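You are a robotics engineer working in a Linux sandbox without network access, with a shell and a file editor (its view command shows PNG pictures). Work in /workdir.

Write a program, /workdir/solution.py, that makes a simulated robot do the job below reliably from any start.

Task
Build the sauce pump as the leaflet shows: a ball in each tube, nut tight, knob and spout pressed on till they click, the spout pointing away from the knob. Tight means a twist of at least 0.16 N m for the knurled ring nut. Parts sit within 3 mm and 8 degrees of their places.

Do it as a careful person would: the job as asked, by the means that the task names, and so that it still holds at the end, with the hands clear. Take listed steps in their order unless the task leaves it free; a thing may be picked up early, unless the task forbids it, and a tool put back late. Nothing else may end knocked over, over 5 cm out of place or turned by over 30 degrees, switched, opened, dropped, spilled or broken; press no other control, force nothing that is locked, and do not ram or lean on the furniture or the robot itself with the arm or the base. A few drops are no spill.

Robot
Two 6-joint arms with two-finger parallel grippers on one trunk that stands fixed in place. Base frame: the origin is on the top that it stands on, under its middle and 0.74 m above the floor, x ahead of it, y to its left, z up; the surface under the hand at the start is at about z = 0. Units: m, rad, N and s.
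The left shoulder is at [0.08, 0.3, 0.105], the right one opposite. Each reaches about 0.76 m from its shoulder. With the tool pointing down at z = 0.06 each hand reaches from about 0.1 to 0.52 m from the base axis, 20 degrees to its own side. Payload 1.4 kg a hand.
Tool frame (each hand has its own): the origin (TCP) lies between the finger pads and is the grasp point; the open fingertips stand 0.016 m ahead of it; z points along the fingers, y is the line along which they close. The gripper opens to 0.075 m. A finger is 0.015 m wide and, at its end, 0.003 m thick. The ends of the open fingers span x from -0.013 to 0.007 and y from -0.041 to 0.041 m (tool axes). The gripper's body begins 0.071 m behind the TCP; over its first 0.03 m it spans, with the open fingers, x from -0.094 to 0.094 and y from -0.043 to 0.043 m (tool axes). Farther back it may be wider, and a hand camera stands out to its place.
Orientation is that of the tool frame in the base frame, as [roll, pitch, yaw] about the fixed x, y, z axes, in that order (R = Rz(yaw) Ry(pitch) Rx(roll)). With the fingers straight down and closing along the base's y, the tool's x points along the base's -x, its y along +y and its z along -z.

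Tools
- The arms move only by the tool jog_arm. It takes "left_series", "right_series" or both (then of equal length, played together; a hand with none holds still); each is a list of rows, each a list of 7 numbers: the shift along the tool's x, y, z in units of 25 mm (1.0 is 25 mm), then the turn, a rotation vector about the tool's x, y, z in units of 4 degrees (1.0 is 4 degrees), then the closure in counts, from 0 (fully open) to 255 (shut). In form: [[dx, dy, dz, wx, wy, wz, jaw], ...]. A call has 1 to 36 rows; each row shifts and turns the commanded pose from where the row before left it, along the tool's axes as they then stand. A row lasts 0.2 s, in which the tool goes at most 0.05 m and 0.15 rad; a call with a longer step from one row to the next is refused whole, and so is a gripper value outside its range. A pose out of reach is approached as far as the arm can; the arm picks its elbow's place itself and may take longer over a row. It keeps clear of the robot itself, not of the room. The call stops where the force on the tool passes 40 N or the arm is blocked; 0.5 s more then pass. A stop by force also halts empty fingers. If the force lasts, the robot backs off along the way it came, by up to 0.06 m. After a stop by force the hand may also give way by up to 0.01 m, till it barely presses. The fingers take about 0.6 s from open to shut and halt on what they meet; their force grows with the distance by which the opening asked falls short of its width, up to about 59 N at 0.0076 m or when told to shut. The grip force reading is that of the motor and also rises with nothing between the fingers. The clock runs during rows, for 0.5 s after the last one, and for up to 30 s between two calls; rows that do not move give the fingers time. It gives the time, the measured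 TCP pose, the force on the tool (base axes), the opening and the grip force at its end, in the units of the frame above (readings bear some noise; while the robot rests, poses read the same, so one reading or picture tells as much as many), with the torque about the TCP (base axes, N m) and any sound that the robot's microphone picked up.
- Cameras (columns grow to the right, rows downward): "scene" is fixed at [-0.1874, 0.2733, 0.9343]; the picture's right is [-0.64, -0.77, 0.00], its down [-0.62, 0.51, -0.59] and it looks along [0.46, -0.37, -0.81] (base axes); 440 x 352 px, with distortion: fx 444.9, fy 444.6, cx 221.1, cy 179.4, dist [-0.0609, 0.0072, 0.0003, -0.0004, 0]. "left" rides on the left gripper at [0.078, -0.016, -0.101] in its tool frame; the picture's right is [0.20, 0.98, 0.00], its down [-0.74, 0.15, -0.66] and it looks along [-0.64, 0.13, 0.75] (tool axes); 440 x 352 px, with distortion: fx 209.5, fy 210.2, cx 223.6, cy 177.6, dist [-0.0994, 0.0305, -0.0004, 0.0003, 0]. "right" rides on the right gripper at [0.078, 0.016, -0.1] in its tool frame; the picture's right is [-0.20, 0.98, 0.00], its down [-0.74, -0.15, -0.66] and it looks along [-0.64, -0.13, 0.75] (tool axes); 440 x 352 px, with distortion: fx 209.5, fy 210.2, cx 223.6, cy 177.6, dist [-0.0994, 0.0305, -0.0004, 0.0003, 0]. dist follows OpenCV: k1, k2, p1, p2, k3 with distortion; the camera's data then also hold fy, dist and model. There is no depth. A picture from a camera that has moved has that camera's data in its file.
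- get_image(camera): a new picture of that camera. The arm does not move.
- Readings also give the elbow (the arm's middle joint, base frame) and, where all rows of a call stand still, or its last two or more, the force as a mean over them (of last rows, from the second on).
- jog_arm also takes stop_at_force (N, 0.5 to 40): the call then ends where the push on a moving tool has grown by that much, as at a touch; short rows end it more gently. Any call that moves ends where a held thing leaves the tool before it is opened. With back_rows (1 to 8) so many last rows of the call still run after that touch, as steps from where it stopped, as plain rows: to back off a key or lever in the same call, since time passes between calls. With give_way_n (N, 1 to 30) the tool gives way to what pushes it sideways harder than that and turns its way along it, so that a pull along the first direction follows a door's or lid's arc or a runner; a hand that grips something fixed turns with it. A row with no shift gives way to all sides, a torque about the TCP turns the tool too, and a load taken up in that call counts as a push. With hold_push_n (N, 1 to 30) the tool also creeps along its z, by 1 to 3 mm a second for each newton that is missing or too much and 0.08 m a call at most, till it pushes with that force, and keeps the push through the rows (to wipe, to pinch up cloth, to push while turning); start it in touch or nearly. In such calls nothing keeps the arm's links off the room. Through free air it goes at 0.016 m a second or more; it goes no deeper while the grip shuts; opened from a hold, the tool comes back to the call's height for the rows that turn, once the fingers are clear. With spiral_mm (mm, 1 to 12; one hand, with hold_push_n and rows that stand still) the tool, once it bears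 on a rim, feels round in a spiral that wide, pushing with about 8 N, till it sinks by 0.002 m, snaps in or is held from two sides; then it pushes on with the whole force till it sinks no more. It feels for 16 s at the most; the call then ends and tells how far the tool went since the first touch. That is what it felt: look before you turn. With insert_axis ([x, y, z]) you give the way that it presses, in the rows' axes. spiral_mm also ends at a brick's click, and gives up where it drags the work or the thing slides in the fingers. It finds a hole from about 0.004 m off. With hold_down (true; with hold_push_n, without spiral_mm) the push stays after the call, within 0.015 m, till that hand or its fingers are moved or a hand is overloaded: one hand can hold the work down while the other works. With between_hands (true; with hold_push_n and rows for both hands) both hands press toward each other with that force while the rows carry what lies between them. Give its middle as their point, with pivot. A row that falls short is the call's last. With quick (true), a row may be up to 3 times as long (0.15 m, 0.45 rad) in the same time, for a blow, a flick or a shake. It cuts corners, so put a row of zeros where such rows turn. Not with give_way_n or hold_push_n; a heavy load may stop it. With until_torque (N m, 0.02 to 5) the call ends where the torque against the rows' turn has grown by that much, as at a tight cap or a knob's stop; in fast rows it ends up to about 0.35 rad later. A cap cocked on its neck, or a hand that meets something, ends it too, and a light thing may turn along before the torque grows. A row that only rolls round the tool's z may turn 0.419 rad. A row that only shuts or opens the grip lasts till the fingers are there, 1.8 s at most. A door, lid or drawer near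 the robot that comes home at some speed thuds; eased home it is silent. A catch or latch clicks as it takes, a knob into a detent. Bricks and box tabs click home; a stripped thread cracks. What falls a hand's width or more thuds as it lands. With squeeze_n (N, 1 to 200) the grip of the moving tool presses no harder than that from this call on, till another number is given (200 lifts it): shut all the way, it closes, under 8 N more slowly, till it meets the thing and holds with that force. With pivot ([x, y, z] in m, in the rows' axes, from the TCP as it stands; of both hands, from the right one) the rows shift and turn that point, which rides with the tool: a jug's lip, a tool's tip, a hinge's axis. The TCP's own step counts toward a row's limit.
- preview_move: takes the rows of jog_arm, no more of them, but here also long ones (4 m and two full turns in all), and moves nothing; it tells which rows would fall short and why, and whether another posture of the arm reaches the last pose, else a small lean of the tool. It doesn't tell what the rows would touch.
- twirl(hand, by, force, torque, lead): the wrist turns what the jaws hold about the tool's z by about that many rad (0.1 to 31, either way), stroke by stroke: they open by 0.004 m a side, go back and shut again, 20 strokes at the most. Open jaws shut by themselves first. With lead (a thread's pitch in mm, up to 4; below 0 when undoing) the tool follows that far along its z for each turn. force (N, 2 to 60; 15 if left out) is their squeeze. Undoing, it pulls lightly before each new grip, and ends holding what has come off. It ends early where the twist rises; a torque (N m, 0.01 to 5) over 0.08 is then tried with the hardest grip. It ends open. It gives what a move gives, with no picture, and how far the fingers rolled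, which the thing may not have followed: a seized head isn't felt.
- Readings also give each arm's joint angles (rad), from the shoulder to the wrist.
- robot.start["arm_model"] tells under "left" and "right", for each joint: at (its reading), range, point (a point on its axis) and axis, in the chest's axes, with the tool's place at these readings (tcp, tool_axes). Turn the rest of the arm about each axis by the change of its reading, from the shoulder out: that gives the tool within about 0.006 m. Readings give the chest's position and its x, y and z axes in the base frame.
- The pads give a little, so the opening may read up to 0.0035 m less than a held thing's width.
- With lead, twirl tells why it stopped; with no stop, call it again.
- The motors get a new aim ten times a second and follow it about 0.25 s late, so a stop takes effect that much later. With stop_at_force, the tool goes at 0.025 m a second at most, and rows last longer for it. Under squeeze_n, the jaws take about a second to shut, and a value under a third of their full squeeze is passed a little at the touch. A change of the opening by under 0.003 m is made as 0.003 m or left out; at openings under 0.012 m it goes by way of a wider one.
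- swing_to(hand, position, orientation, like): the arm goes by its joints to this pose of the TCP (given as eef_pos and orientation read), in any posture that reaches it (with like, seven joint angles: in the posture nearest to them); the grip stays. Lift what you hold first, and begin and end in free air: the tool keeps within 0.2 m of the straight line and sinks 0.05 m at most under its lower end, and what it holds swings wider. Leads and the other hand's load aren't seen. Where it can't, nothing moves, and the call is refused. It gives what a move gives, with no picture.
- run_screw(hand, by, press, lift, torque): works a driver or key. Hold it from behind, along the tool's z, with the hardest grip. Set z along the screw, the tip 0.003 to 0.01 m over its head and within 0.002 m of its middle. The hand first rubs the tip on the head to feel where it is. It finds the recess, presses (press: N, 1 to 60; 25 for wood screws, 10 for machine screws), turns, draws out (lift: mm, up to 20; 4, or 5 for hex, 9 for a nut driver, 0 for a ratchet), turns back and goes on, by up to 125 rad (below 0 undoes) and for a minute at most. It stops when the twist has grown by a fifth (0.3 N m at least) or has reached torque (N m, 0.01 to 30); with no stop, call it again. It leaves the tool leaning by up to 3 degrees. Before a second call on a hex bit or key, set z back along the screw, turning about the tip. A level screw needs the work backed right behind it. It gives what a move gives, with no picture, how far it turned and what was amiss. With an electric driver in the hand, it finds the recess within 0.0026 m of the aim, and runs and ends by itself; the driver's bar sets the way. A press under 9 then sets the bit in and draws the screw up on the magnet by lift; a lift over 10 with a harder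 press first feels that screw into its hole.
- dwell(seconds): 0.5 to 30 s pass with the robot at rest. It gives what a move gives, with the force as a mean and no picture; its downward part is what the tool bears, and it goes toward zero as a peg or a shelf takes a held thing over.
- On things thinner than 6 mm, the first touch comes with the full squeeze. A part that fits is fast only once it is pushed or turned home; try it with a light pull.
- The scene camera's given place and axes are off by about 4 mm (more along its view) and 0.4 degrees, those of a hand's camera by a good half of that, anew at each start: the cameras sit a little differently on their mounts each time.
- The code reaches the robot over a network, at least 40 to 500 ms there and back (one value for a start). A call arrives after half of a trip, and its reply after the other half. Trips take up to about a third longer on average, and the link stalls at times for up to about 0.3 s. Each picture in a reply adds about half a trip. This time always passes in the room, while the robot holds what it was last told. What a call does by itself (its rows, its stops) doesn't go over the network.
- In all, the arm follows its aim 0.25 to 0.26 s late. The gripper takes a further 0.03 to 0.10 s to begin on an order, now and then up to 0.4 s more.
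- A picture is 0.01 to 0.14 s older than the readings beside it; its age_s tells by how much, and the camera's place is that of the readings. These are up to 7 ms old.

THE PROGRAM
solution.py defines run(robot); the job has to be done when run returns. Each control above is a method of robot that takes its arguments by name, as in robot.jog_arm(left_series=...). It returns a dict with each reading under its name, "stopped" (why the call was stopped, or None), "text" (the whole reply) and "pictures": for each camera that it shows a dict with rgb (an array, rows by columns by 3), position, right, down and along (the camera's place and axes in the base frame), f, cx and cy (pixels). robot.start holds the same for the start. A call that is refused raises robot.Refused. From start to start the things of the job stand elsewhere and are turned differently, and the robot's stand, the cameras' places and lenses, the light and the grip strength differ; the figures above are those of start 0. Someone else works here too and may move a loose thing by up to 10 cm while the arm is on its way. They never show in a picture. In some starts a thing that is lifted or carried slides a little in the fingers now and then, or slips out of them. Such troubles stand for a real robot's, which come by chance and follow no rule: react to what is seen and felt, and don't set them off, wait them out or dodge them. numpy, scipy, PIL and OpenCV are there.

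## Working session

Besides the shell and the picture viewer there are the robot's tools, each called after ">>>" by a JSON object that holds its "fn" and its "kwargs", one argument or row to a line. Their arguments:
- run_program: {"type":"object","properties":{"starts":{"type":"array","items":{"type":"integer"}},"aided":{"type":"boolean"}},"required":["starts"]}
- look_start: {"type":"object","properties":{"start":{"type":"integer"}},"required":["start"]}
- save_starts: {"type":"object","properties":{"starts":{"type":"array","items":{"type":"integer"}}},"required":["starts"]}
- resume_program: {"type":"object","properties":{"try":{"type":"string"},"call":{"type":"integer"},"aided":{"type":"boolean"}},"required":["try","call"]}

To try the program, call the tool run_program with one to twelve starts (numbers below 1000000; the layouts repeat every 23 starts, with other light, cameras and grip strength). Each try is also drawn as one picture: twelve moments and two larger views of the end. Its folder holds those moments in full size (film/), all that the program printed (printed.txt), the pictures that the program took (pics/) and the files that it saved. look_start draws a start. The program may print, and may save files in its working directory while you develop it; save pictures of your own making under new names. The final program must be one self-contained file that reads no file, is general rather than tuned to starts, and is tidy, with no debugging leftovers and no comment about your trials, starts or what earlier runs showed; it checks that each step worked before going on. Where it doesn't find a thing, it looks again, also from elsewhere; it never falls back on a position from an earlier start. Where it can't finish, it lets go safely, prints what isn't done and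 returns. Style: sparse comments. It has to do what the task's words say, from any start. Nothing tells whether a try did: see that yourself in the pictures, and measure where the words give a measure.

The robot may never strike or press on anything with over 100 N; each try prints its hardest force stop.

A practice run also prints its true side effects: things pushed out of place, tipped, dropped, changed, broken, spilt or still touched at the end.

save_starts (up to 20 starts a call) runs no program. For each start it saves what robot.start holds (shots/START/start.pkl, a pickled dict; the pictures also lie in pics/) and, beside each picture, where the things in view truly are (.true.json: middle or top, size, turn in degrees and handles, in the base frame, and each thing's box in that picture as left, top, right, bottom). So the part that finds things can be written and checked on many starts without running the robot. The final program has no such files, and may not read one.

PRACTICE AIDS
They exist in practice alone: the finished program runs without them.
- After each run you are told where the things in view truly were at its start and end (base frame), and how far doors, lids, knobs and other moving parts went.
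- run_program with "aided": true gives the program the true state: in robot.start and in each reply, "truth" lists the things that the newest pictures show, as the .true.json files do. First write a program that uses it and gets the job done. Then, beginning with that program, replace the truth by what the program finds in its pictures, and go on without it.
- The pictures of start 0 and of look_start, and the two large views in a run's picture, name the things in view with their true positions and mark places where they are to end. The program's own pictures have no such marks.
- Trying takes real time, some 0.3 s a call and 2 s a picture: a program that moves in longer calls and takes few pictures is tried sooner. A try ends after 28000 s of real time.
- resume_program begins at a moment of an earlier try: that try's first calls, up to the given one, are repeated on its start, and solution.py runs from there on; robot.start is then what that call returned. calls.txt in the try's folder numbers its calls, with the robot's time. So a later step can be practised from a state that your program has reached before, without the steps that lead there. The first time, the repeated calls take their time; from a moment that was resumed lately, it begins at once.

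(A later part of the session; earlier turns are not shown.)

```bash
cd /workdir; cat src/60_belief.py src/50_view.py
```

```text
# ---------------------------------------------------------------- what is known

def doubt(T, spans, point=None):
    """The covariance of a nudge of T, from spans along and about the axes through a point."""
    G = np.eye(6) if point is None else lever(T[:3, 3] - point)
    return G @ np.diag(np.square(spans)) @ G.T


def resting(across, turn=0.0):
    return [across, across, 0.0002, 0.002, 0.002, turn]


class Belief:
    """A Kalman filter over the errors of both arms and the poses of all things."""

    def __init__(self, robot):
        self.robot, self.things, self.built = robot, [], []
        self.arms = [Arm(robot, "left"), Arm(robot, "right")]
        self.slots = {arm: np.arange(len(DOUBT)) + k * len(DOUBT) for k, arm in enumerate(self.arms)}
        self.P = np.diag(np.tile(DOUBT, 2) ** 2)
        for arm in self.arms:
            self.update(self.arm_slopes(arm)[0][:3], np.eye(3) / 0.005 ** 2, np.zeros(3))
        self.unlearned = self.P.copy()

    def other(self, arm):
        return self.arms[arm is self.arms[0]]

    def add(self, kind, T, spans):
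        thing = Thing(kind, T)
        self.slots[thing] = np.arange(6) + len(self.P)
        self.P = np.pad(self.P, (0, 6))
        self.things.append(thing)
        self.reset(thing, T, spans)
        return thing

    def reset(self, thing, T, spans, point=None):
        i = self.slots[thing]
        thing.T, self.P[i], self.P[:, i] = T, 0, 0
        self.P[np.ix_(i, i)] = doubt(T, spans, point)

    def loosen(self, things, spans, point=None):
        """Allows for the things having moved as one."""
        point = things[0].T[:3, 3] if point is None else point
        i = np.concatenate([self.slots[t] for t in things])
        G = np.vstack([lever(t.T[:3, 3] - point) for t in things])
        self.P[np.ix_(i, i)] += G @ np.diag(np.square(spans)) @ G.T

    def snapshot(self):
        return self.P.copy(), [arm.errors.copy() for arm in self.arms], [thing.T for thing in self.things]

    def restore(self, snapshot):
        self.P, errors, poses = snapshot
        for arm, each in zip(self.arms, errors):
            arm.errors = each
        for thing, T in zip(self.things, poses):
            thing.T = T

    def age(self, arm):
        """The errors that go with an arm's posture fade as it moves."""
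        for name, far in (("drift", size(arm.travelled) / 0.8), ("slack", arm.travelled / 0.006)):
            i, keep = self.slots[arm][SLOT[name]], np.exp(-far) * np.ones(6)
            arm.errors[SLOT[name]] *= keep
            self.P[i] *= keep[:, None]
            self.P[:, i] *= keep
            self.P[i, i] += (1 - keep ** 2) * DOUBT[SLOT[name]] ** 2
        arm.travelled = np.zeros(6)

    def arm_slopes(self, arm):
        """How the state nudges an arm's tool and its camera."""
        errors = arm.errors + np.vstack([np.zeros(len(DOUBT)), np.eye(len(DOUBT)) * 1e-5])
        tool = arm.tool(errors)
        slopes = np.zeros((2, 6, len(self.P)))
        for A, T in zip(slopes, (tool, tool @ arm.eye(errors))):
            A[:, self.slots[arm]] = gap(T[0], T[1:]).T / 1e-5
        return slopes

    def slopes(self, thing):
        A = np.zeros((6, len(self.P)))
        if thing.hand is None:
            A[:, self.slots[thing]] = np.eye(6)
            return A
        R = thing.hand.tool()[:3, :3]
        A[:, self.slots[thing]] = np.kron(np.eye(2), R)
        return A + lever(R @ thing.T[:3, 3]) @ self.arm_slopes(thing.hand)[0]

    def update(self, A, H, g):
        cross = self.P @ A.T
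        gain = cross @ np.linalg.inv(np.eye(len(A)) + H @ A @ cross)
        self.P -= gain @ H @ cross.T
        self.P = (self.P + self.P.T) / 2
        x = gain @ g
        for arm in self.arms:
            arm.errors += x[self.slots[arm]]
        for thing in self.things:
            thing.T = nudge(thing.T, x[self.slots[thing]])

    def photograph(self, arm):
        reply = self.robot.get_image(camera=arm.name)
        picture = reply["pictures"][arm.name]
        arm.listen(reply)
        arm.now_at(joints(arm.side, seen_pose(picture) @ inv(arm.mount)))
        for each in self.arms:
            self.age(each)
        return View(picture, arm, self.other(arm).solids())

    def unlearn(self):
        self.P = np.pad(self.unlearned, (0, len(self.P) - len(self.unlearned)))
        for arm in self.arms:
            arm.errors = np.zeros(len(DOUBT))
            if arm.usable:
                self.sight_fingers(arm.first_view)

    def sight_fingers(self, view):
        """Finds from the fingers' outlines how the camera sits on its mount."""
        arm, camera = view.arm, view.T
        pair = Shape([put(shift(y=T[1, 3] * 1000), rings) for rings, (_, T) in zip(FINGER_RINGS, view.fingers)])
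        pair.sharp[:] = False
        view.T, view.free, others, view.others = arm.eye(), np.ones_like(view.free), view.others, []
        view.free[ROWS - 16:] = False
        A = np.zeros((6, len(self.P)))
        A[:, self.slots[arm][SLOT["mount"]]] = -lever(-view.T[:3, 3])
        _, H, g, support, _, _ = fit([(view, pair, np.eye(4), [])], A @ self.P @ A.T)
        if support[0] > 0.3:
            self.update(A, H[0], g[0])
        view.T, view.others = camera, others
        view.mask_fingers()

    def observe(self, view, things, sure=0):
        """Measures things in the arm's present view. Tells which are there and which are plainly not.

        If they are sure to be there, it takes the best of that many fits.
        """
        arm, solids = view.arm, {t: (t.kind.shape, t.where()) for t in self.things}
        view.T, view.found = arm.tool() @ arm.eye(), 0.0
        things = [t for t in things if view.sees(view.project(put(t.where(), t.kind.hull))).mean() > 0.1
                  and size(t.where()[:3, 3] - view.T[:3, 3]) < 0.25 + 12 * t.kind.shape.radius]
        if not things:
            return {}
        camera = self.arm_slopes(arm)[1]
        A = np.array([self.slopes(t) - lever(t.where()[:3, 3] - view.T[:3, 3]) @ camera for t in things])
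        items = [(view, *solids[t], [solids[other] for other in solids if other is not t]) for t in things]
        fits = [fit(items, np.vstack(A) @ self.P @ np.vstack(A).T) for _ in range(max(sure, 1))]
        _, H, g, support, length, blur = max(fits, key=lambda each: (each[3] - 0.15) @ each[4])
        good = (support > [t.kind.least for t in things]) & (length > 20)
        if blur > 5 and not sure and (support * length)[good].sum() < 0.35 * length.sum() + 7 * blur:
            good[:] = False
        if good.any():
            self.update(np.vstack(A[good]), block_diag(*H[good]), g[good].ravel())
            view.T, view.found = arm.tool() @ arm.eye(), (support ** 2 * length)[good].sum()
        verdicts = {}
        for thing, ok, share, shown in zip(things, good, support, length):
            view.shares[thing] = share, shown
            far = size(put(thing.where(), thing.kind.shape.middle) - view.T[:3, 3])
            plain = shown > min(850 * thing.kind.shape.radius / far, 300) and far < 0.28 + 2 * thing.kind.shape.radius
            if ok or (plain and share < 0.5 * thing.kind.least):
                verdicts[thing] = bool(ok)
        return verdicts

    def share(self, view, things):
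        """How much of the things' outlines the view has confirmed, and their length in pixels."""
        support, length = np.reshape([view.shares.get(thing, (0, 0)) for thing in things], (-1, 2)).T
        return support @ length / (length.sum() + 1e-9), length.sum()

    def refit(self, view, things, spans, point=None, margin=0.08, farthest=0.03):
        """Fits things anew as if they had moved as one, and keeps the outcome if it is clearly better."""
        before, kept, first, share = self.snapshot(), (dict(view.shares), view.T), things[0].T, self.share(view, things)[0]
        point = first[:3, 3] if point is None else point
        self.loosen(things, spans, point)
        found = any(self.observe(view, things, 1 if share > 0.5 else 3).values())
        moved = size(put(things[0].T @ inv(first), point) - point)
        if found and moved < farthest and self.share(view, things)[0] > max(share + 0.08, things[0].kind.least + margin):
            return True
        self.restore(before)
        view.shares, view.T = kept
        return False

    def review(self, views):
        """Measures all things in earlier views."""
        for view in views:
            arm = view.arm
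            now = arm.q, arm.way
            arm.now_at(view.q)
            arm.way = view.way
            self.age(arm)
            self.observe(view, self.things)
            arm.now_at(now[0])
            arm.way = now[1]

    def calibrate(self, views):
        """Fits the arms and the standing things anew to the views, in several orders, and keeps the best outcome."""
        outcomes, poses = [], [t.T for t in self.things]
        shown = np.array([sum(v.sees(v.project(put(t.T, t.kind.hull))).mean() for t in self.things) for v in views])
        for attempt in range(4):
            self.unlearn()
            for thing, T in zip(self.things, poses):
                self.reset(thing, T, resting(0.02, 0.07 * (not thing.kind.lathed)))
            order = [views[i] for i in np.argsort(-shown * RANDOM.uniform(1 - 0.3 * attempt, 1, len(views)))]
            self.review(order)
            self.review([view for view in order if not view.found] + order[:4])
            outcomes.append((sum(view.found for view in views), self.snapshot()))
        self.restore(max(outcomes, key=lambda outcome: outcome[0])[1])
        self.review(views)


# ---------------------------------------------------------------- pictures

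ROWS = 250  # the gripper fills the rest of the picture
TAN = np.array([0.23, -0.09])  # how much redder and bluer than the table the board and the crock are


def pick(image, uv):
    flat = np.asarray(uv, np.float32).reshape(-1, 2)
    padded = np.resize(flat, (-(-len(flat) // 500) * 500, 2)).reshape(-1, 500, 2)
    values = cv2.remap(image, padded, None, cv2.INTER_LINEAR)
    return values.reshape(padded.size // 2, -1)[:len(flat)].reshape(*uv.shape[:-1], -1)


def doubled(n):
    """A direction without its sign."""
    return np.stack([n[..., 0] ** 2 - n[..., 1] ** 2, 2 * n[..., 0] * n[..., 1]], -1)


def chroma(rgb):
    tone = np.log(rgb.astype(np.float32) + 8)
    return tone - tone[..., 1:2] * np.float32([1, 0, 1])


def oddness(tone, light, sample):
    """In standard deviations, how far each pixel's colour is from those of the sample, under the light round it."""
    X = np.dstack([tone, light])[sample][::1 + sample.sum() // 4000]
    if len(X) < 60:
        return np.full(sample.shape, np.inf, np.float32)
    middle, S = np.median(X, 0), np.diag([0.06, 0.4, 0.06, 0.4]) ** 2
    for _ in range(3):
        usual = X[((X - middle) @ np.linalg.inv(S) * (X - middle)).sum(1) < 9]
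        middle, S = usual.mean(0), np.cov(usual.T) * 1.2 + np.diag([0.008, 0.07, 0.008, 0.02]) ** 2
    shade, slope = np.minimum(light - middle[3], 0.3), S[3, :3] / S[3, 3]
    S, slope[1] = S[:3, :3] - np.outer(slope, S[3, :3]), 1
    off = np.float32(tone - middle[:3] - shade[..., None] * slope)
    return np.sqrt(np.einsum("ijk,ijk->ij", off @ np.float32(np.linalg.inv(S)), off) / (1 + 3 * shade ** 2))


class View:
    """A picture of a hand camera. T is the camera's pose: x right, y down, z ahead."""

    def __init__(self, picture, arm, others):
        self.rgb = np.array(picture["rgb"][:ROWS], np.uint8)
        self.f = np.array([picture["f"], picture.get("fy", picture["f"])])
        self.c = np.array([picture["cx"], picture["cy"]])
        self.k = np.asarray(picture.get("dist", np.zeros(5)), float)
        self.arm, self.q, self.way, self.others = arm, arm.q, arm.way, others
        self.T = arm.tool() @ arm.eye()
        self.fingers, self.shares = arm.fingers(), {}
        self.matte = np.zeros(self.rgb.shape[:2], np.uint8)
        self.mask_fingers()

    def part_from_ground(self, table, board):
        """Sets the matte: how surely each pixel shows neither the table nor the board."""
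        tone = chroma(cv2.GaussianBlur(self.rgb, (0, 0), 0.8))
        light, hue = np.log(cv2.medianBlur(self.rgb[..., 1].copy(), 45) + np.float32(8)), (tone - table)[..., ::2]
        whole, slab, top = masks = np.zeros((3, *self.free.shape), np.uint8)
        height = BOARD.points[:, 2]
        for mask, part in zip(masks, (height < 1, height < 0.0101, abs(height - 0.01) < 1e-4)):
            self.cover(mask, put(inv(self.T) @ board, BOARD.points[part]), 1)
        whole, slab = (cv2.dilate(mask, np.ones((5, 5))) > 0 for mask in (whole, slab))
        top = cv2.erode(top, np.ones((5, 5))) > 0
        odd = np.where(top, np.inf, oddness(tone, light, self.free & ~whole & (size(hue) < 0.1)))
        if whole.any():
            wood = oddness(tone, light, self.free & top & (size(hue - TAN) < 0.15))
            mixed = size(hue - np.clip(hue @ TAN / (TAN @ TAN), 0, 1.3)[..., None] * TAN) / 0.025
            odd = np.min([odd, np.where(whole, wood, np.inf), np.where(slab & ~top, mixed, np.inf)], 0)
        self.matte = np.uint8(np.clip((odd - 2.5) / 3, 0, 1) * 255)

    def mask_fingers(self, rim=7):
        taken = np.ones(self.rgb.shape[:2], np.uint8)
        taken[3:-2, 4:-3] = 0
        for shape, T in self.fingers:
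            self.cover(taken, put(inv(self.arm.eye()) @ T, shape.P), rim, 1.4)
        self.free = taken == 0

    def cover(self, mask, P, rim, beyond=3.0):
        """Marks the hull of the points P, given in the camera's frame."""
        uv = self.lens(P[P[:, 2] > 0.01])
        uv = uv[(abs(uv - self.c) < beyond * self.c).all(1)]
        if len(uv):
            hull = cv2.convexHull(np.round(uv).astype(np.int32))
            cv2.fillConvexPoly(mask, hull, 1)
            cv2.polylines(mask, [hull], True, 1, rim)

    @functools.lru_cache(8)
    def slopes(self, layer):
        """Gradients and grain of a layer of the picture.

        "fine": as it is; "coarse": without thin lines; "filled": without the gaps between thin lines; or its "matte".
        """
        rgb = cv2.medianBlur(self.rgb, 5) if layer == "coarse" else self.rgb
        tone = np.dstack([self.matte / np.float32(900)] * 3) if layer == "matte" else np.log(rgb.astype(np.float32) + 25)
        if layer == "filled":
            tone = cv2.GaussianBlur(np.dstack([tone.mean(2), 4 * (tone[..., 0] - tone[..., 1])]), (0, 0), 0.8)
            disc = cv2.getStructuringElement(cv2.MORPH_ELLIPSE, (11, 11))
            tone = np.dstack([cv2.morphologyEx(tone, way, disc) for way in (cv2.MORPH_CLOSE, cv2.MORPH_OPEN)])
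        tone = cv2.GaussianBlur(tone, (0, 0), 0.7 if layer in ("fine", "coarse") else 1.2)
        gx, gy = (cv2.Sobel(tone, -1, *d, scale=0.125) for d in ((1, 0), (0, 1)))
        return gx, gy, 3 * float(np.sqrt(np.percentile((gx * gx + gy * gy)[::3, ::3].sum(2), 35))) + 0.009

    def edge_field(self, layer="fine"):
        """Direction and clearness of the edge at each pixel."""
        gx, gy, grain = self.slopes(layer)
        xx, yy, xy = (np.einsum("ijk,ijk->ij", a, b) for a, b in ((gx, gx), (gy, gy), (gx, gy)))
        return np.dstack([xx - yy, 2 * xy]) * (self.free / (xx + yy + grain ** 2))[..., None]

    def lens(self, Q):
        (k1, k2, p1, p2, _), (fx, fy), (cx, cy) = self.k.tolist(), self.f.tolist(), self.c.tolist()
        depth = np.maximum(Q[..., 2], 1e-3)
        x, y = Q[..., 0] / depth, Q[..., 1] / depth
        r2 = np.minimum(x * x + y * y, 4)
        bulge = 1 + (k1 + k2 * r2) * r2 + 2 * (p2 * x + p1 * y)
        return np.stack([(x * bulge + p2 * r2) * fx + cx, (y * bulge + p1 * r2) * fy + cy], -1)

    def rays(self, uv):
        matrix = np.array([[self.f[0], 0, self.c[0]], [0, self.f[1], self.c[1]], [0, 0, 1]])
        x = cv2.undistortPoints(np.array(uv, float)[:, None], matrix, self.k)[:, 0]
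        return np.c_[x, np.ones(len(x))] @ self.T[:3, :3].T

    def project(self, P):
        return self.lens((P - self.T[:3, 3]) @ self.T[:3, :3])

    def sees(self, uv):
        h, w = self.free.shape
        return self.free[np.clip(uv[..., 1] + 0.5, 0, h - 1).astype(int), np.clip(uv[..., 0] + 0.5, 0, w - 1).astype(int)]

    def hidden(self, P, others):
        hidden = np.zeros(len(P), bool)
        for shape, T in others:
            back = inv(T)
            hidden[~hidden] = shape.hides(put(back, self.T[:3, 3]), put(back, P[~hidden]))
        return hidden

    def visible_edges(self, shape, T, others):
        i = shape.edges(put(inv(T), self.T[:3, 3]))
        return i[~self.hidden(put(T, shape.P[i]), others + self.others)]

    def trace(self, shape, T, i):
        """For the edge points i: pixels, normals, lengths in pixels, and how a nudge moves them along the normals."""
        P = put(T, shape.P[i])
        uv = self.project(P)
        slope = (self.project(P[:, None] + np.eye(3) * 1e-5) - uv[:, None]) / 1e-5
        along = ((shape.tangent[i] @ T[:3, :3].T)[..., None] * slope).sum(1)
        n = unit(along[:, ::-1] * [-1, 1])
        g = (slope * n[:, None]).sum(2)
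        return uv, n, np.minimum(size(along) * shape.length[i], 4), np.c_[g, np.cross(P - T[:3, 3], g)]

    def seek(self, uv, n, reach, layer):
        """Along each normal, the offset of the likeliest edge and how clear that is."""
        s = np.arange(-reach - 0.5, reach + 0.6, 0.5)
        spots = (uv[:, None] + s[None, :, None] * n[:, None]).astype(np.float32)
        gx, gy, grain = self.slopes(layer)
        gx, gy = (cv2.remap(g, spots, None, cv2.INTER_CUBIC) for g in (gx, gy))
        across = ((gx * n[:, 0, None, None] + gy * n[:, 1, None, None]) ** 2).sum(2)
        along = (gx * gx + gy * gy).sum(2) - across
        e = np.sqrt(across)
        peak = (e[:, 1:-1] >= e[:, :-2]) & (e[:, 1:-1] > e[:, 2:]) & self.sees(spots[:, 1:-1])
        clear = (np.maximum(across - 3 * along, 0) / (across + grain ** 2))[:, 1:-1] * peak
        i, j = np.arange(len(uv)), (clear * e[:, 1:-1] ** 0.3 * np.exp(-(s[1:-1] / reach) ** 2)).argmax(1)
        a, b, c = e[i, j], e[i, j + 1], e[i, j + 2]
        return s[j + 1] + 0.25 * np.clip((a - c) / np.minimum(a - 2 * b + c, -1e-9), -1, 1), clear[i, j]

    def blob(self, uv, n, seen):
        """As seek does, for a small round thing that mirrors the table and so has no clear outline."""
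        start = centre = (uv.min(0) + uv.max(0)) / 2
        radius = size(uv - centre).mean()
        disc = grid(*[np.linspace(-1.8, 1.8, 19)] * 2)
        for _ in range(4):
            spots = centre + disc * radius
            shown = self.sees(spots)
            matte = pick(self.matte, spots)[:, 0] / 255 * shown
            weight = matte * np.clip(1.4 - size(disc), 0, 0.5)
            centre = centre + radius * weight @ disc / (weight.sum() + 1)
        clear = matte[size(disc) < 0.65].mean() - 0.7 * matte[size(disc) > 1.45].mean()
        clear = 0.7 * max(clear, 0) * shown[size(disc) < 1].mean() ** 3 * min(self.glint(centre, radius) / 0.25, 1)
        if clear < 0.3 and self.glint(start, radius) > 0.3:
            return np.zeros(seen.sum()), 0.2  # something is there, but in a shadow
        return n[seen] @ (centre - start), clear

    def glint(self, centre, radius):
        """How much the brightest small spot within a circle outshines what is round it."""
        patch = cv2.getRectSubPix(self.rgb[..., 1], (33, 33), tuple(np.clip(centre, 0, 2 * self.c).tolist()))
        spots = cv2.morphologyEx(cv2.GaussianBlur(np.log(patch + np.float32(12)), (0, 0), 0.6), cv2.MORPH_TOPHAT, np.ones((5, 5)))
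        return spots.ravel()[size(grid(*[np.arange(-16, 17)] * 2)) < 0.9 * radius + 1].max()

    def evidence(self, shape, T, i, reach):
        """Linear equations for the nudge that fits the edge points i: slopes, offsets, weights, length in view."""
        uv, n, length, J = self.trace(shape, T, i)
        seen = self.sees(uv)
        if not seen.any():
            return J[seen], length[seen], length[seen], 0.0
        if shape.layer == "matte":
            offset, clear = self.blob(uv, n, seen)
        else:
            offset, clear = self.seek(uv[seen], n[seen], reach, shape.layer)
        return J[seen], offset, clear * length[seen], length[seen].sum()


def search(items, edges, S):
    """The nudges, within their covariance S, that lay the items' edge points best on the pictures' edges."""
    picked, metric, total = [], np.zeros_like(S), 1e-9
    for k, ((view, shape, T, _), i) in enumerate(zip(items, edges)):
        uv, n, length, J = view.trace(shape, T, i)
        seen = length * view.sees(uv)
        metric[6 * k:6 * k + 6, 6 * k:6 * k + 6] = J.T @ (J * seen[:, None])
        total += seen.sum()
        picked.append((shape.P[i], doubled(n), length * (abs(uv - view.c) < view.c + 30).all(1)))
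    values, axes = np.linalg.eigh(S)
    root = axes * np.sqrt(np.maximum(values, 0))
    values, axes = np.linalg.eigh(root.T @ metric @ root / total)
    pixels, root = np.sqrt(values[values > 0.3]), root @ axes[:, values > 0.3]
    blur = size(pixels)
    if blur < 1.6:
        return np.zeros((len(items), 6)), blur
    share = 260 / (sum(length.sum() for _, _, length in picked) + 1e-9)
    chosen = [RANDOM.random(len(length)) < length * share for _, _, length in picked]
    coarse = blur > 4 and any(shape.radius > 0.2 for _, shape, _, _ in items)
    sources = [(view, "coarse" if coarse else shape.layer) for view, shape, _, _ in items]
    fields = {source: source[0].edge_field(source[1]) for source in set(sources)}
    z = RANDOM.normal(0, 1.25, (3000 if blur > 8 else 800, len(pixels)))
    for sigma, keep in ((6, 60), (4, 40), (2.5, 25), (1.6, 12), (1.0, 1)):
        if sigma > 0.75 * blur + 0.5:
            continue
        blurred = {source: cv2.GaussianBlur(field, (0, 0), sigma) for source, field in fields.items()}
        x, score = (z @ root.T).reshape(len(z), -1, 6), np.zeros(len(z))
        for k, ((view, _, T, _), (P, want, length), i) in enumerate(zip(items, picked, chosen)):
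            if i.any():
                uv = view.lens(put(inv(view.T) @ nudge(T, x[:, k]), P[i]))
                weight = np.maximum(length[i], 1 / share)[:, None] / total
                score += (pick(blurred[sources[k]], uv) * want[i] * weight).sum((1, 2)) * max(sigma, 1.5)
        best = z[np.argsort(0.006 * (z * z).sum(1) - score)[:keep]]
        step = np.minimum(0.5 * sigma / pixels, 0.4)
        z = np.vstack([best, best[RANDOM.integers(keep, size=500)] + RANDOM.normal(0, step, (500, len(step)))])
    return (root @ z[0]).reshape(-1, 6), blur


def fit(items, S):
    """Fits items (view, shape, pose, what may hide it) whose nudges have the joint covariance S.

    Returns for each its nudge, information matrix and vector, the share of its outline found, that outline's length
    in pixels, and lastly how many pixels the search had to span.
    """
    n = len(items)
    edges = [view.visible_edges(shape, T, others) for view, shape, T, others in items]
    x, blur = search(items, edges, S)
    H, g, traced = np.zeros((n, 6, 6)), np.zeros((n, 6)), np.zeros((n, 6))
    levers = [lever(-T[:3, :3] @ shape.middle) for _, shape, T, _ in items]
    flaws = np.array([G @ np.diag(np.repeat([0.0003, 0.003], 3) ** 2) @ G.T for G in levers])
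    for reach in (3, 2.5, 2, 1.5, 1.5) if blur > 0.8 else (2, 1.5, 1.5):
        rows = []
        for k, (view, shape, T, others) in enumerate(items):
            if size((x[k] - traced[k]) * np.repeat([1, 0.04], 3)) > 0.003:
                edges[k], traced[k] = view.visible_edges(shape, nudge(T, x[k]), others), x[k]
            J, offset, weight, length = view.evidence(shape, nudge(T, x[k]), edges[k], reach)
            rows.append((J, offset + J @ x[k], weight, length))
        for _ in range(4):
            for k, (J, offset, weight, _) in enumerate(rows):
                w = 0.6 * weight / (1 + ((J @ x[k] - offset) * 2.5 / reach) ** 2) ** 2
                H[k], g[k] = J.T @ (J * w[:, None]), J.T @ (w * offset)
            damp = np.linalg.inv(np.eye(6) + H @ flaws)
            H, g = damp @ H, (damp @ g[..., None])[..., 0]
            x = (S @ np.linalg.solve(np.eye(6 * n) + block_diag(*H) @ S, g.ravel())).reshape(n, 6)
    found = np.array([(weight * np.exp(-(J @ y - offset) ** 2)).sum() for y, (J, offset, weight, _) in zip(x, rows)])
    length = np.array([row[3] for row in rows])
    return x, H, g, found / np.maximum(length, 1), length, blur
```

```bash
cd /workdir; cat src/80_find.py
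```

```text
# ---------------------------------------------------------------- finding things

CELLS = grid(np.arange(-0.1, 0.95, 0.02), np.arange(-0.9, 0.9, 0.02), [0])
PROP = Shape([block((-215, -96, 0), (215, 110, 5)), block((-215, 50, 255), (215, 60, 265))], step=10)
FIXTURES = [(Shape([skin], step=8), np.eye(4)) for skin in (
    lathe([(72, 0), (72, 20)]), lathe([(34, 0), (34, 300)], -20),
    *(block((20, y - 104, 0), (100, y + 104, 14)) for y in (-300, 300)),
    *(lathe([(45, 0), (45, 120)], 60, y) for y in (-300, 300)))]


def tint(view, table, colour):
    """How well each pixel has the colour, judged against the table's."""
    if colour == "steel":
        return view.matte / np.float32(255)
    red, light, blue = np.moveaxis(chroma(cv2.GaussianBlur(view.rgb, (0, 0), 0.8)) - table, -1, 0)

    def near(r, b):
        return np.exp(-((red - r) ** 2 + (blue - b) ** 2) / 0.009)

    if colour == "red":
        return np.clip((red - 0.5) / 0.3, 0, 1)
    return near(*TAN) if colour == "tan" else near(0.11, 0.15) * np.clip((light + 0.2) / 0.3, 0, 1)


class Clues:
    """The edges and colours of a view that no known thing explains."""

    def __init__(self, view, kind, things, table):
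        self.view, self.kind = view, kind
        taken, back = np.uint8(~view.free), inv(view.T)
        known = [(t.kind.shape, t.where()) for t in things if t.kind is not BOARD or kind is CROCK]
        for shape, T in view.others + FIXTURES + known + [(PROP, t.T) for t in things if t.kind is LEAFLET]:
            view.cover(taken, put(back @ T, shape.P), 3)
        rims = np.zeros_like(taken)
        for T in (t.T for t in things if t.kind is BOARD):
            uv = view.project(put(T, BOARD.shape.P[view.visible_edges(BOARD.shape, T, [])]))
            for spot in np.round(uv[view.sees(uv)]).astype(int).tolist():
                cv2.circle(rims, spot, 2, 1, -1)
        self.open = np.float32(taken == 0)
        self.tint = np.float32(tint(view, table, kind.colour) * self.open)
        self.field = np.float32(view.edge_field(kind.shape.layer) * (self.open * (rims == 0))[..., None])

    def spots(self, heights):
        """Points at some of these heights that lie on the edges of coloured patches."""
        weights = (size(self.field) ** 2 * cv2.dilate(self.tint, np.ones((3, 3))) ** 2).ravel().astype(float) + 1e-12
        heights = heights[:int(5 * weights.sum()) + 1]
        pixel = RANDOM.choice(len(weights), len(heights), p=weights / weights.sum())
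        rays = self.view.rays(np.c_[pixel % self.open.shape[1], pixel // self.open.shape[1]])
        far = (heights - self.view.T[2, 3]) / rays[:, 2]
        return (self.view.T[:3, 3] + rays * far[:, None])[(far > 0) & (far < 0.45 + 4 * self.kind.shape.radius)]

    def vote(self, P):
        uv = self.view.project(P)
        return pick(cv2.dilate(self.tint, np.ones((3, 3))) - 0.4 * self.open, uv)[:, 0] * self.view.sees(uv)

    def worth(self, T):
        """How much the view can tell of the kind at the poses T."""
        middle = put(inv(self.view.T) @ T, self.kind.shape.middle)
        inside = (abs(self.view.lens(middle) - [220, 125]) < [220, 125] + 200 * self.kind.shape.radius / size(middle)[:, None])
        return inside.all(1) * np.minimum((0.27 + 2 * self.kind.shape.radius) / size(middle), 1.15) ** 2

    def rate(self, T, blur, points=48):
        """Over the samples of each pose: the share that shows, and the sums of edge and of colour found."""
        kind, M = self.kind, inv(self.view.T) @ T
        directions, index = np.unique(((inv(M)[:, :3, 3] - kind.shape.middle) @ DIRECTIONS.T).argmax(1), return_inverse=True)
        samples = np.array([kind.aspect(d)[:, :points] for d in directions])[index]
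        edge, ahead, face, halo = np.moveaxis(self.view.lens(put(np.float32(M)[:, None], samples)), 1, 0)
        along = size(ahead - edge)
        along /= along.sum(1, keepdims=True) + 1e-9
        field = cv2.GaussianBlur(self.field, (0, 0), blur) * max(blur, 1.3)
        found = np.clip(-(pick(field, edge) * doubled(unit(ahead - edge))).sum(2), -0.5, 1)
        shown = pick(self.open, edge)[..., 0] * along
        smooth = cv2.GaussianBlur(self.tint - 0.5 * self.open, (0, 0), blur / 2)
        colour = (pick(smooth, face) - 0.6 * (pick(smooth, halo) + 0.5 * pick(self.open, halo))).mean((1, 2))
        return shown.sum(1), (found * along).sum(1), colour


def merit(clues, T, blur, points=48):
    total, weight = np.zeros(len(T)), np.full(len(T), 0.5)
    for clue in clues:
        worth = clue.worth(T)
        i = np.flatnonzero(worth > 0.15)
        if len(i):
            shown, edge, colour = clue.rate(T[i], blur, points)
            total[i] += worth[i] * (edge - 0.25 * shown + 0.9 * colour)
            weight[i] += worth[i] * shown
    return total / np.sqrt(weight * (weight + 2))


def distinct(T, score, keep, apart, each):
    """The best poses, with at most so many of them in any one cell."""
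    order = np.argsort(-score)[:40 * keep]
    cell = np.round(T[order, :2, 3] / apart) @ [1, 1000]
    rank = np.tril(cell[:, None] == cell).sum(1)
    return order[rank <= each][:keep]


class Scout(Room):
    """Looks for the things."""

    def __init__(self, robot):
        super().__init__(robot)
        self.views, self.table, self.rim = [], {}, None

    def on_table(self, P):
        far = np.min([size(P[..., :2] - [0.06, 0.3 * arm.side]) for arm in self.arms], 0)
        inside = (P[..., :2] @ self.rim[:, :2].T + self.rim[:, 2]).max(-1) < -0.01
        for leaflet in self.all_of(LEAFLET):
            inside &= (self.before_wall(P) > 0.175) | (abs((P - leaflet.T[:3, 3]) @ leaflet.T[:3, 0]) > 0.24)
        return inside & (far > 0.08) & (size(P[..., :2]) > 0.075) & (P[..., 0] > 0.02) & (self.before_wall(P) > 0.08)

    def note_table(self):
        """Learns the table's colour in each camera, and from that how far the table goes."""
        middle = (abs(CELLS[:, :2] - [0.3, 0]) < [0.2, 0.45]).all(1)
        seen = [(v, v.sees(v.project(CELLS)) & (size(CELLS - v.T[:3, 3]) < 0.9), chroma(pick(v.rgb, v.project(CELLS))))
                for v in self.views]
        for arm in {v.arm for v in self.views}:
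            self.table[arm] = np.median(np.vstack([c[ok & middle] for v, ok, c in seen if v.arm is arm]), 0)
        votes = sum(ok * np.where(size((c - self.table[v.arm])[:, ::2]) < 0.07, 1, -1) for v, ok, c in seen)
        top = cv2.morphologyEx(np.uint8(votes > 0).reshape(len(np.unique(CELLS[:, 0])), -1), cv2.MORPH_OPEN, np.ones((3, 3)))
        self.rim = ConvexHull(CELLS[(top.ravel() > 0) | middle, :2]).equations

    def part_from_ground(self, views):
        for board in self.all_of(BOARD):
            for view in views:
                view.part_from_ground(self.table[view.arm], board.T)

    def hunt(self, kind, views, skip, near, count, finest):
        """The likeliest poses of a kind in the views, best first, each with its merit."""
        known = [t for t in self.things if t is not skip and not t.missed_in]
        clues = [Clues(view, kind, known, self.table[view.arm]) for view in views]
        boards = [t.T for t in known if t.kind is BOARD]
        taken = cKDTree(np.vstack([POLE[:1, :2]] + [put(t.where(), t.kind.points)[:, :2] for t in known if t.kind is not BOARD]))
        odds = np.array([0.5] + [0.5 / (len(kind.rests) - 1)] * (len(kind.rests) - 1) if len(kind.rests) > 1 else [1])

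        def grounded(T, lift):
            near_board = sum((abs(put(inv(B), put(T, kind.shape.middle))[:, :2]) < [0.135, 0.08]).all(1) for B in boards)
            lift = np.clip(lift, 0, 0.016 * near_board * (kind.shape.radius < 0.07))
            T[:, 2, 3] += lift - put(T, kind.corners)[..., 2].min(1) * (kind is not LEAFLET) - T[:, 2, 3] * (kind is LEAFLET)
            return T, lift

        def allowed(T):
            middle = put(T, kind.shape.middle)
            for crock in (t.T for t in known if t.kind is CROCK):
                middle[(abs(put(inv(crock), middle)[:, :2]) < [0.072, 0.047]).all(1)] = 0
            for board in boards * (kind is BALL):
                middle[(size(put(inv(board), middle)[:, None, :2] * 1000 - PEGS[:, :2]) < PEGS[:, 2] + 4).any(1)] = 0
            good = self.on_table(middle) & (taken.query(middle[:, :2], distance_upper_bound=0.01)[0] > 0.0055 * kind.lathed)
            return good & (near is None or size(middle[:, :2] - near[0][:2]) < near[1])

        rest = RANDOM.choice(len(odds), count, p=odds)
        T = about(2, RANDOM.uniform(0, 2 * np.pi, count)) @ kind.rests[rest]
        T = nudge(T, RANDOM.normal(size=(count, 6)) * kind.wobble[rest, None] * [0, 0, 0, 1, 1, 0])
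        T[:, 2, 3] = -put(T, kind.corners)[..., 2].min(1)
        P = put(T, RANDOM.choice(kind.shape.P, (count, 1)))[:, 0]
        spots = np.vstack([clue.spots(P[:, 2] + 0.01 * RANDOM.integers(2, size=count) * bool(boards)) for clue in clues])
        spots = spots[self.on_table(spots) & (near is None or size(spots[:, :2] - near[0][:2]) < near[1] + kind.shape.radius)]
        votes = np.maximum(sum(clue.vote(spots) for clue in clues), 0) ** 2 if len(spots) else np.zeros(1)
        if not votes.any():
            return []
        spots, order = RANDOM.choice(spots, count, p=votes / votes.sum()), np.argsort(P[:, 2])
        i = order[np.searchsorted(P[order, 2], spots[:, 2] - RANDOM.uniform(0, 0.01, count)).clip(0, count - 1)]
        i = np.where(RANDOM.random(count) < 0.3, np.arange(count), i)
        (T, lift), rest = grounded(shift(*(spots - P[i])[:, :2].T) @ T[i], RANDOM.choice([0, 0.01], count)), rest[i]
        coarsest = float(np.clip(kind.shape.radius * 70, 1.3, 7))
        for stage, keep in enumerate((150, 80, 50, 30, 20, 5)):
            blur = coarsest * (finest / coarsest) ** (stage / 5)
            score = merit(clues, T, blur, 24 if stage == 0 else 48) - 10 * ~allowed(T)
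            best = distinct(T, score, keep, 0.03, max(keep // 6, 1))
            if keep == 5:
                return [(score[i], T[i], kind.wobble[rest[i]]) for i in best]
            i = np.r_[best, RANDOM.choice(best, 1000)]
            step = RANDOM.normal(size=(len(i), 6)) * blur * 0.0016 * RANDOM.uniform(0.3, 1, (len(i), 1))
            step[:len(best)] = 0
            step[:, 3:] /= kind.shape.radius * 0.7
            step[:, 3:5] *= kind.wobble[rest[i], None] > 0
            centre = shift(*kind.shape.middle)
            (T, lift), rest = grounded(nudge(T[i] @ centre, step) @ inv(centre), lift[i] + step[:, 2]), rest[i]

    def confirm(self, kind, T, wobble, views, skip=None, spread=0.0):
        """Fits a pose that the hunt gave. Returns the share of the outline found, its length, and the fitted pose."""
        others = [(t.kind.shape, t.where()) for t in self.things if t is not skip and not t.missed_in]
        hull = put(T, kind.hull)
        views = sorted(views, key=lambda v: -v.sees(v.project(hull)).mean() / size(hull.mean(0) - v.T[:3, 3]) ** 2)[:5]
        turn = 0.003 / kind.shape.radius
        spans = np.r_[[0.003 + spread / 4] * 3, [turn * (wobble > 0) + 0.001 + spread] * 2, turn + spread]
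        own = doubt(T, spans, hull.mean(0))
        camera = [doubt(T, np.repeat([0.0007, 0.002], 3), v.T[:3, 3]) for v in views]
        S = np.kron(np.ones((len(views),) * 2), own) + block_diag(*camera)
        x, _, _, support, length, _ = fit([(v, kind.shape, T, others) for v in views], S)
        return support @ length / (length.sum() + 1e-9), length.sum(), nudge(T, length @ x / (length.sum() + 1e-9))

    def best_guess(self, kind, views, skip=None, near=None, spread=0.0, count=8000):
        """Merit, share of the outline found, pose and wobble of the best find."""
        finds = [(0.0, 0.0, None, 0.0)]
        for score, T, wobble in self.hunt(kind, views, skip, near, count, 3 if spread else 1.2)[:3]:
            support, length, fitted = self.confirm(kind, T, wobble, views, skip, spread)
            if score > 0.02 and length > 30:
                finds.append((score, support, T if spread else fitted, wobble))
        return max(finds, key=lambda find: find[0] + find[1])

    def rest(self, thing, T, across):
        """Takes a thing to lie on the table or the board, at about T."""
        kind = thing.kind
        if size(T[:3, 3] - thing.T[:3, 3]) > 0.01:
            thing.blind_spots = []
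        if kind.lathed and kind.flips and T[2, 2] < 0:
            T = T @ about(0, np.pi) @ shift(z=-2 * kind.shape.middle[2])
        turn = 0.0 if kind.lathed else across / kind.shape.radius
        if lean(T) < 0.12:
            T = shift(T[0, 3], T[1, 3], 0.01 * (T[2, 3] > 0.005)) @ about(2, yaw(T))
            spans = resting(across, turn) if kind.shape.radius > 0.035 else [across, across, 0.001, 0.01, 0.01, 0]
            self.reset(thing, T, spans)
        else:
            self.reset(thing, T, np.repeat([across, across / kind.shape.radius], 3), put(T, kind.shape.middle))

    def look(self, arm, focus=None):
        """Takes a picture and measures all that shows in it. Tells whether the thing in focus is there."""
        view = self.photograph(arm)
        self.part_from_ground([view])
        if arm.held is not None:
            self.loosen([arm.held], [0.0003, 0.0001, 0.0003, 0.005, 0.01, 0.005], np.zeros(3))
        apart = [t for t in self.things if t is focus or t.hand is not None]
        seen = self.observe(view, [t for t in self.things if t not in apart])
        for thing in apart:
            seen.update(self.observe(view, [thing]))
        if focus is not None and focus.hand is None and focus not in self.built:
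            turn = 0.08 * (not focus.kind.lathed)
            spans = resting(0.005, turn) if lean(focus.T) < 0.12 else np.repeat([0.004, 0.08], 3)
            if self.refit(view, [focus], spans, put(focus.T, focus.kind.shape.middle)):
                seen[focus] = True
        for board in self.all_of(BOARD):
            share, length = self.share(view, [board])
            if share < BOARD.least and length > 300 and self.refit(view, [board], resting(0.004, 0.04)):
                seen[board] = True
        verdicts = {t: there for t, there in seen.items() if t.hand is None and t.kind is not LEAFLET and t not in self.built}
        share, length = self.share(view, self.pump())
        if length > 200 and any(t in seen for t in self.built):
            verdicts[self.built[0]] = share > 0.22
        for thing, there in verdicts.items():
            if there:
                thing.missed_in = None
            else:
                thing.miss(view)
        self.views = self.views[-39:] + [view]
        return seen.get(focus)

    def pump(self):
        """The crock and all that rides in it."""
        return [thing for thing in self.built if thing.hand is None]

    def coverage(self, view, cameras, cells):
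        """How well cameras like that of the view, at these poses, show the cells."""
        Q, eye = put(inv(cameras), cells), cameras[..., None, :3, 3]
        good = view.sees(view.lens(Q)) * np.minimum(0.27 / np.maximum(Q[..., 2], 0.01), 1) ** 2
        for crock in self.all_of(CROCK):
            for z in (0.03, 0.07, CROCK_TOP):
                P = put(inv(crock.T), cells + (eye - cells) * z / eye[..., 2:])
                good = good * ((abs(P[..., :2]) > [0.08, 0.055]).any(-1) | (cells[:, 2] > 0.1))
        return good * np.minimum(unit(eye - cells)[..., 2] / 0.75, 1) ** 2

    def look_at(self, cells, need, near=0.24, far=0.4, arms=None, focus=None):
        """Moves to where the cells show best, as weighted by their need, and looks."""
        options = []
        for arm in arms or [a for a in self.arms if a.usable]:
            q, cameras = self.outlooks(arm, cells[RANDOM.choice(len(cells), 300, p=need / need.sum())], near, far, 8000)
            high = np.flatnonzero(arm.frames(q)[3][:, 2, 3] > TALLEST + 0.04)[:300]
            gain = self.coverage(arm.first_view, cameras[high], cells) @ need
            gain *= 1 if arm.held is None else 0.01 / max(arm.held.kind.shape.radius, 0.02)
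            gain *= (1 if arm.parked else 1.3) / (1 + 0.4 * size((q[high] - arm.q) * SWEEP))
            order = np.argsort(-gain)
            i = self.first_clear(arm, q[high[order]], 0.02, TALLEST)
            if i is not None:
                options.append((gain[order[i]], arm, q[high[order[i]]]))
        if not options:
            raise Trouble("no camera gets a view")
        _, arm, q = max(options, key=lambda option: option[0])
        self.park(self.other(arm))
        self.travel(arm, q)
        return self.look(arm, focus)

    def look_over(self, thing, T):
        """Looks from a new side at the place of a thing at T."""
        corners, radius = put(T, thing.kind.corners), thing.kind.shape.radius
        return self.look_at(corners, np.ones(len(corners)), 0.2 + radius, 0.3 + radius, focus=thing)

    def explore(self, views, near=None, arms=None):
        """Looks at what the views have shown least of."""
        cells = CELLS[self.on_table(CELLS) & (self.before_wall(CELLS) > 0.15)]
        reach = np.min([size(cells[:, :2] - [0.06, 0.3 * a.side]) for a in arms or self.arms], 0)
        need = np.where((reach < 0.58) & (abs(cells[:, 1] + 0.12) < 0.54) & (cells[:, 0] > 0.07), 1, 0.05)
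        if near is not None:
            need = np.exp(-(size(cells[:, :2] - near[0][:2]) / near[1]) ** 2)
        for view in views:
            need = need * (1 - 0.6 * self.coverage(view, view.T, cells))
        most = np.argsort(-need)[:600]
        self.look_at(cells[most], need[most] + 1e-9, arms=arms)

    def locate(self, thing, since, near=None, tries=12):
        """Finds a loose thing in the views from the given one on, with more of them till it is sure."""
        kind, eyed = thing.kind, []
        for attempt in range(tries):
            views = self.views[self.views.index(since) if since in self.views else 0:]
            score, support, T, _ = self.best_guess(kind, views, thing, near, count=5000 if kind.lathed else 10000)
            sureness = score + support - kind.least
            looks = sum(T is not None and size(put(T, kind.shape.middle) - P) < 0.008 for P in eyed)
            if support > kind.least + 0.03 and sureness > (0.42, 0.33, 0.25)[min(looks, 2)] + 0.15 * (kind is BALL):
                self.rest(thing, T, 0.003)
                thing.missed_in = None
                if kind in (LID, BOARD):
                    self.turn_about(thing, views)
                return
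            with contextlib.suppress(Trouble):
                if sureness > 0.1 and looks < 3 and attempt % 4 < 3:
                    eyed.append(put(T, kind.shape.middle))
                    self.look_over(thing, T)
                else:
                    self.explore(views, near)
            if near is not None and attempt > 2:
                near = near[0], near[1] * 1.3
        raise Trouble(f"the {kind.name} is not to be found")

    def landmark(self, kind, views):
        """Finds a large thing in a single view, for which the arm need not be calibrated."""
        def amount(view):
            below = view.rays(grid(np.arange(2, ROWS, 5), np.arange(2, 440, 5))[:, ::-1])[:, 2] < -0.3
            return Clues(view, kind, self.things, self.table[view.arm]).tint[2::5, 2::5].ravel() @ below

        finds = [self.best_guess(kind, [view], spread=0.04, count=5000) for view in sorted(views, key=amount)[-7:]]
        finds = [(score * support ** 2, T) for score, support, T, _ in finds if score > 0.1 and support > 0.45]
        if finds:
            weights, T = (np.array(part) for part in zip(*finds))
            apart = size(T[:, None, :2, 3] - T[:, :2, 3]) + 0.2 * abs(np.sin(yaw(T)[:, None] - yaw(T)))
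            self.add(kind, T[(np.exp(-(apart / 0.05) ** 2) @ weights).argmax()], resting(0.025, 0.08))
        return bool(finds)

    def agreement(self, thing, T, views):
        """How many pixels of the outline the views would confirm if the thing lay at T, less those they would not."""
        others, total = [(t.kind.shape, t.where()) for t in self.things if t is not thing], 0.0
        for view in views:
            _, offset, weight, length = view.evidence(thing.kind.shape, T, view.visible_edges(thing.kind.shape, T, others), 2)
            total += weight @ np.exp(-(offset / 1.5) ** 2) - 0.2 * length
        return total

    def turn_about(self, thing, views):
        """Settles which way round a nearly symmetric thing lies. Tells whether it had to be turned."""
        turned = thing.T @ about(2, np.pi)
        wrong = self.agreement(thing, turned, views) > self.agreement(thing, thing.T, views)
        if wrong:
            thing.T = turned
        return wrong

    def look_round(self, arm):
        for heading, tilt in ((0, 0.8), (0.6, 0.8), (1.1, 0.6)):
            q = self.stance(arm, heading, tilt)
            if self.first_clear(arm, q[None], 0.02, TALLEST) is not None:
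                with contextlib.suppress(Trouble):
                    self.travel(arm, q)
                    self.views.append(self.photograph(arm))
                    if arm.first_view is None:
                        arm.first_view, arm.usable = self.views[-1], True
                        self.sight_fingers(arm.first_view)
        self.note_table()

    def survey(self):
        left, right = self.arms
        for arm in self.arms:
            self.park(arm)
        self.things, self.views = [], []
        self.unlearn()
        self.look_round(left)
        self.landmark(LEAFLET, self.views)
        self.park(left)
        self.look_round(right)
        for arm, count in ((right, 8), (left, 4)):
            for _ in range(count * arm.usable):
                with contextlib.suppress(Trouble):
                    self.explore(self.views, arms=[arm])
        self.note_table()
        self.chart()

    def chart(self):
        for kind in (BOARD, LEAFLET):
            if not self.all_of(kind) and not self.landmark(kind, self.views):
                raise Trouble(f"the {kind.name} is not to be found")
        self.calibrate(self.views)
        self.part_from_ground(self.views)
        for kind in (CROCK, KNOB, LID):
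            score, support, T, _ = self.best_guess(kind, self.views)
            if score > 0.3 and support > kind.least:
                self.rest(self.add(kind, T, resting(0)), T, 0.003)
        for _ in range(2):
            self.calibrate(self.views)
            if not any([self.turn_about(t, self.views) for t in self.things if t.kind in (BOARD, LID)]):
                break
        self.note_table()
        self.part_from_ground(self.views)
        self.things = self.things[:2]
        for kind in (CROCK, KNOB, LID, BODY, PLUNGER, NUT, COLLAR, COLLAR, SPOUT, SPRING, BALL, BALL):
            self.locate(self.add(kind, shift(z=-1), resting(0)), None)
            if kind in (LID, NUT):
                self.review(self.views)
```

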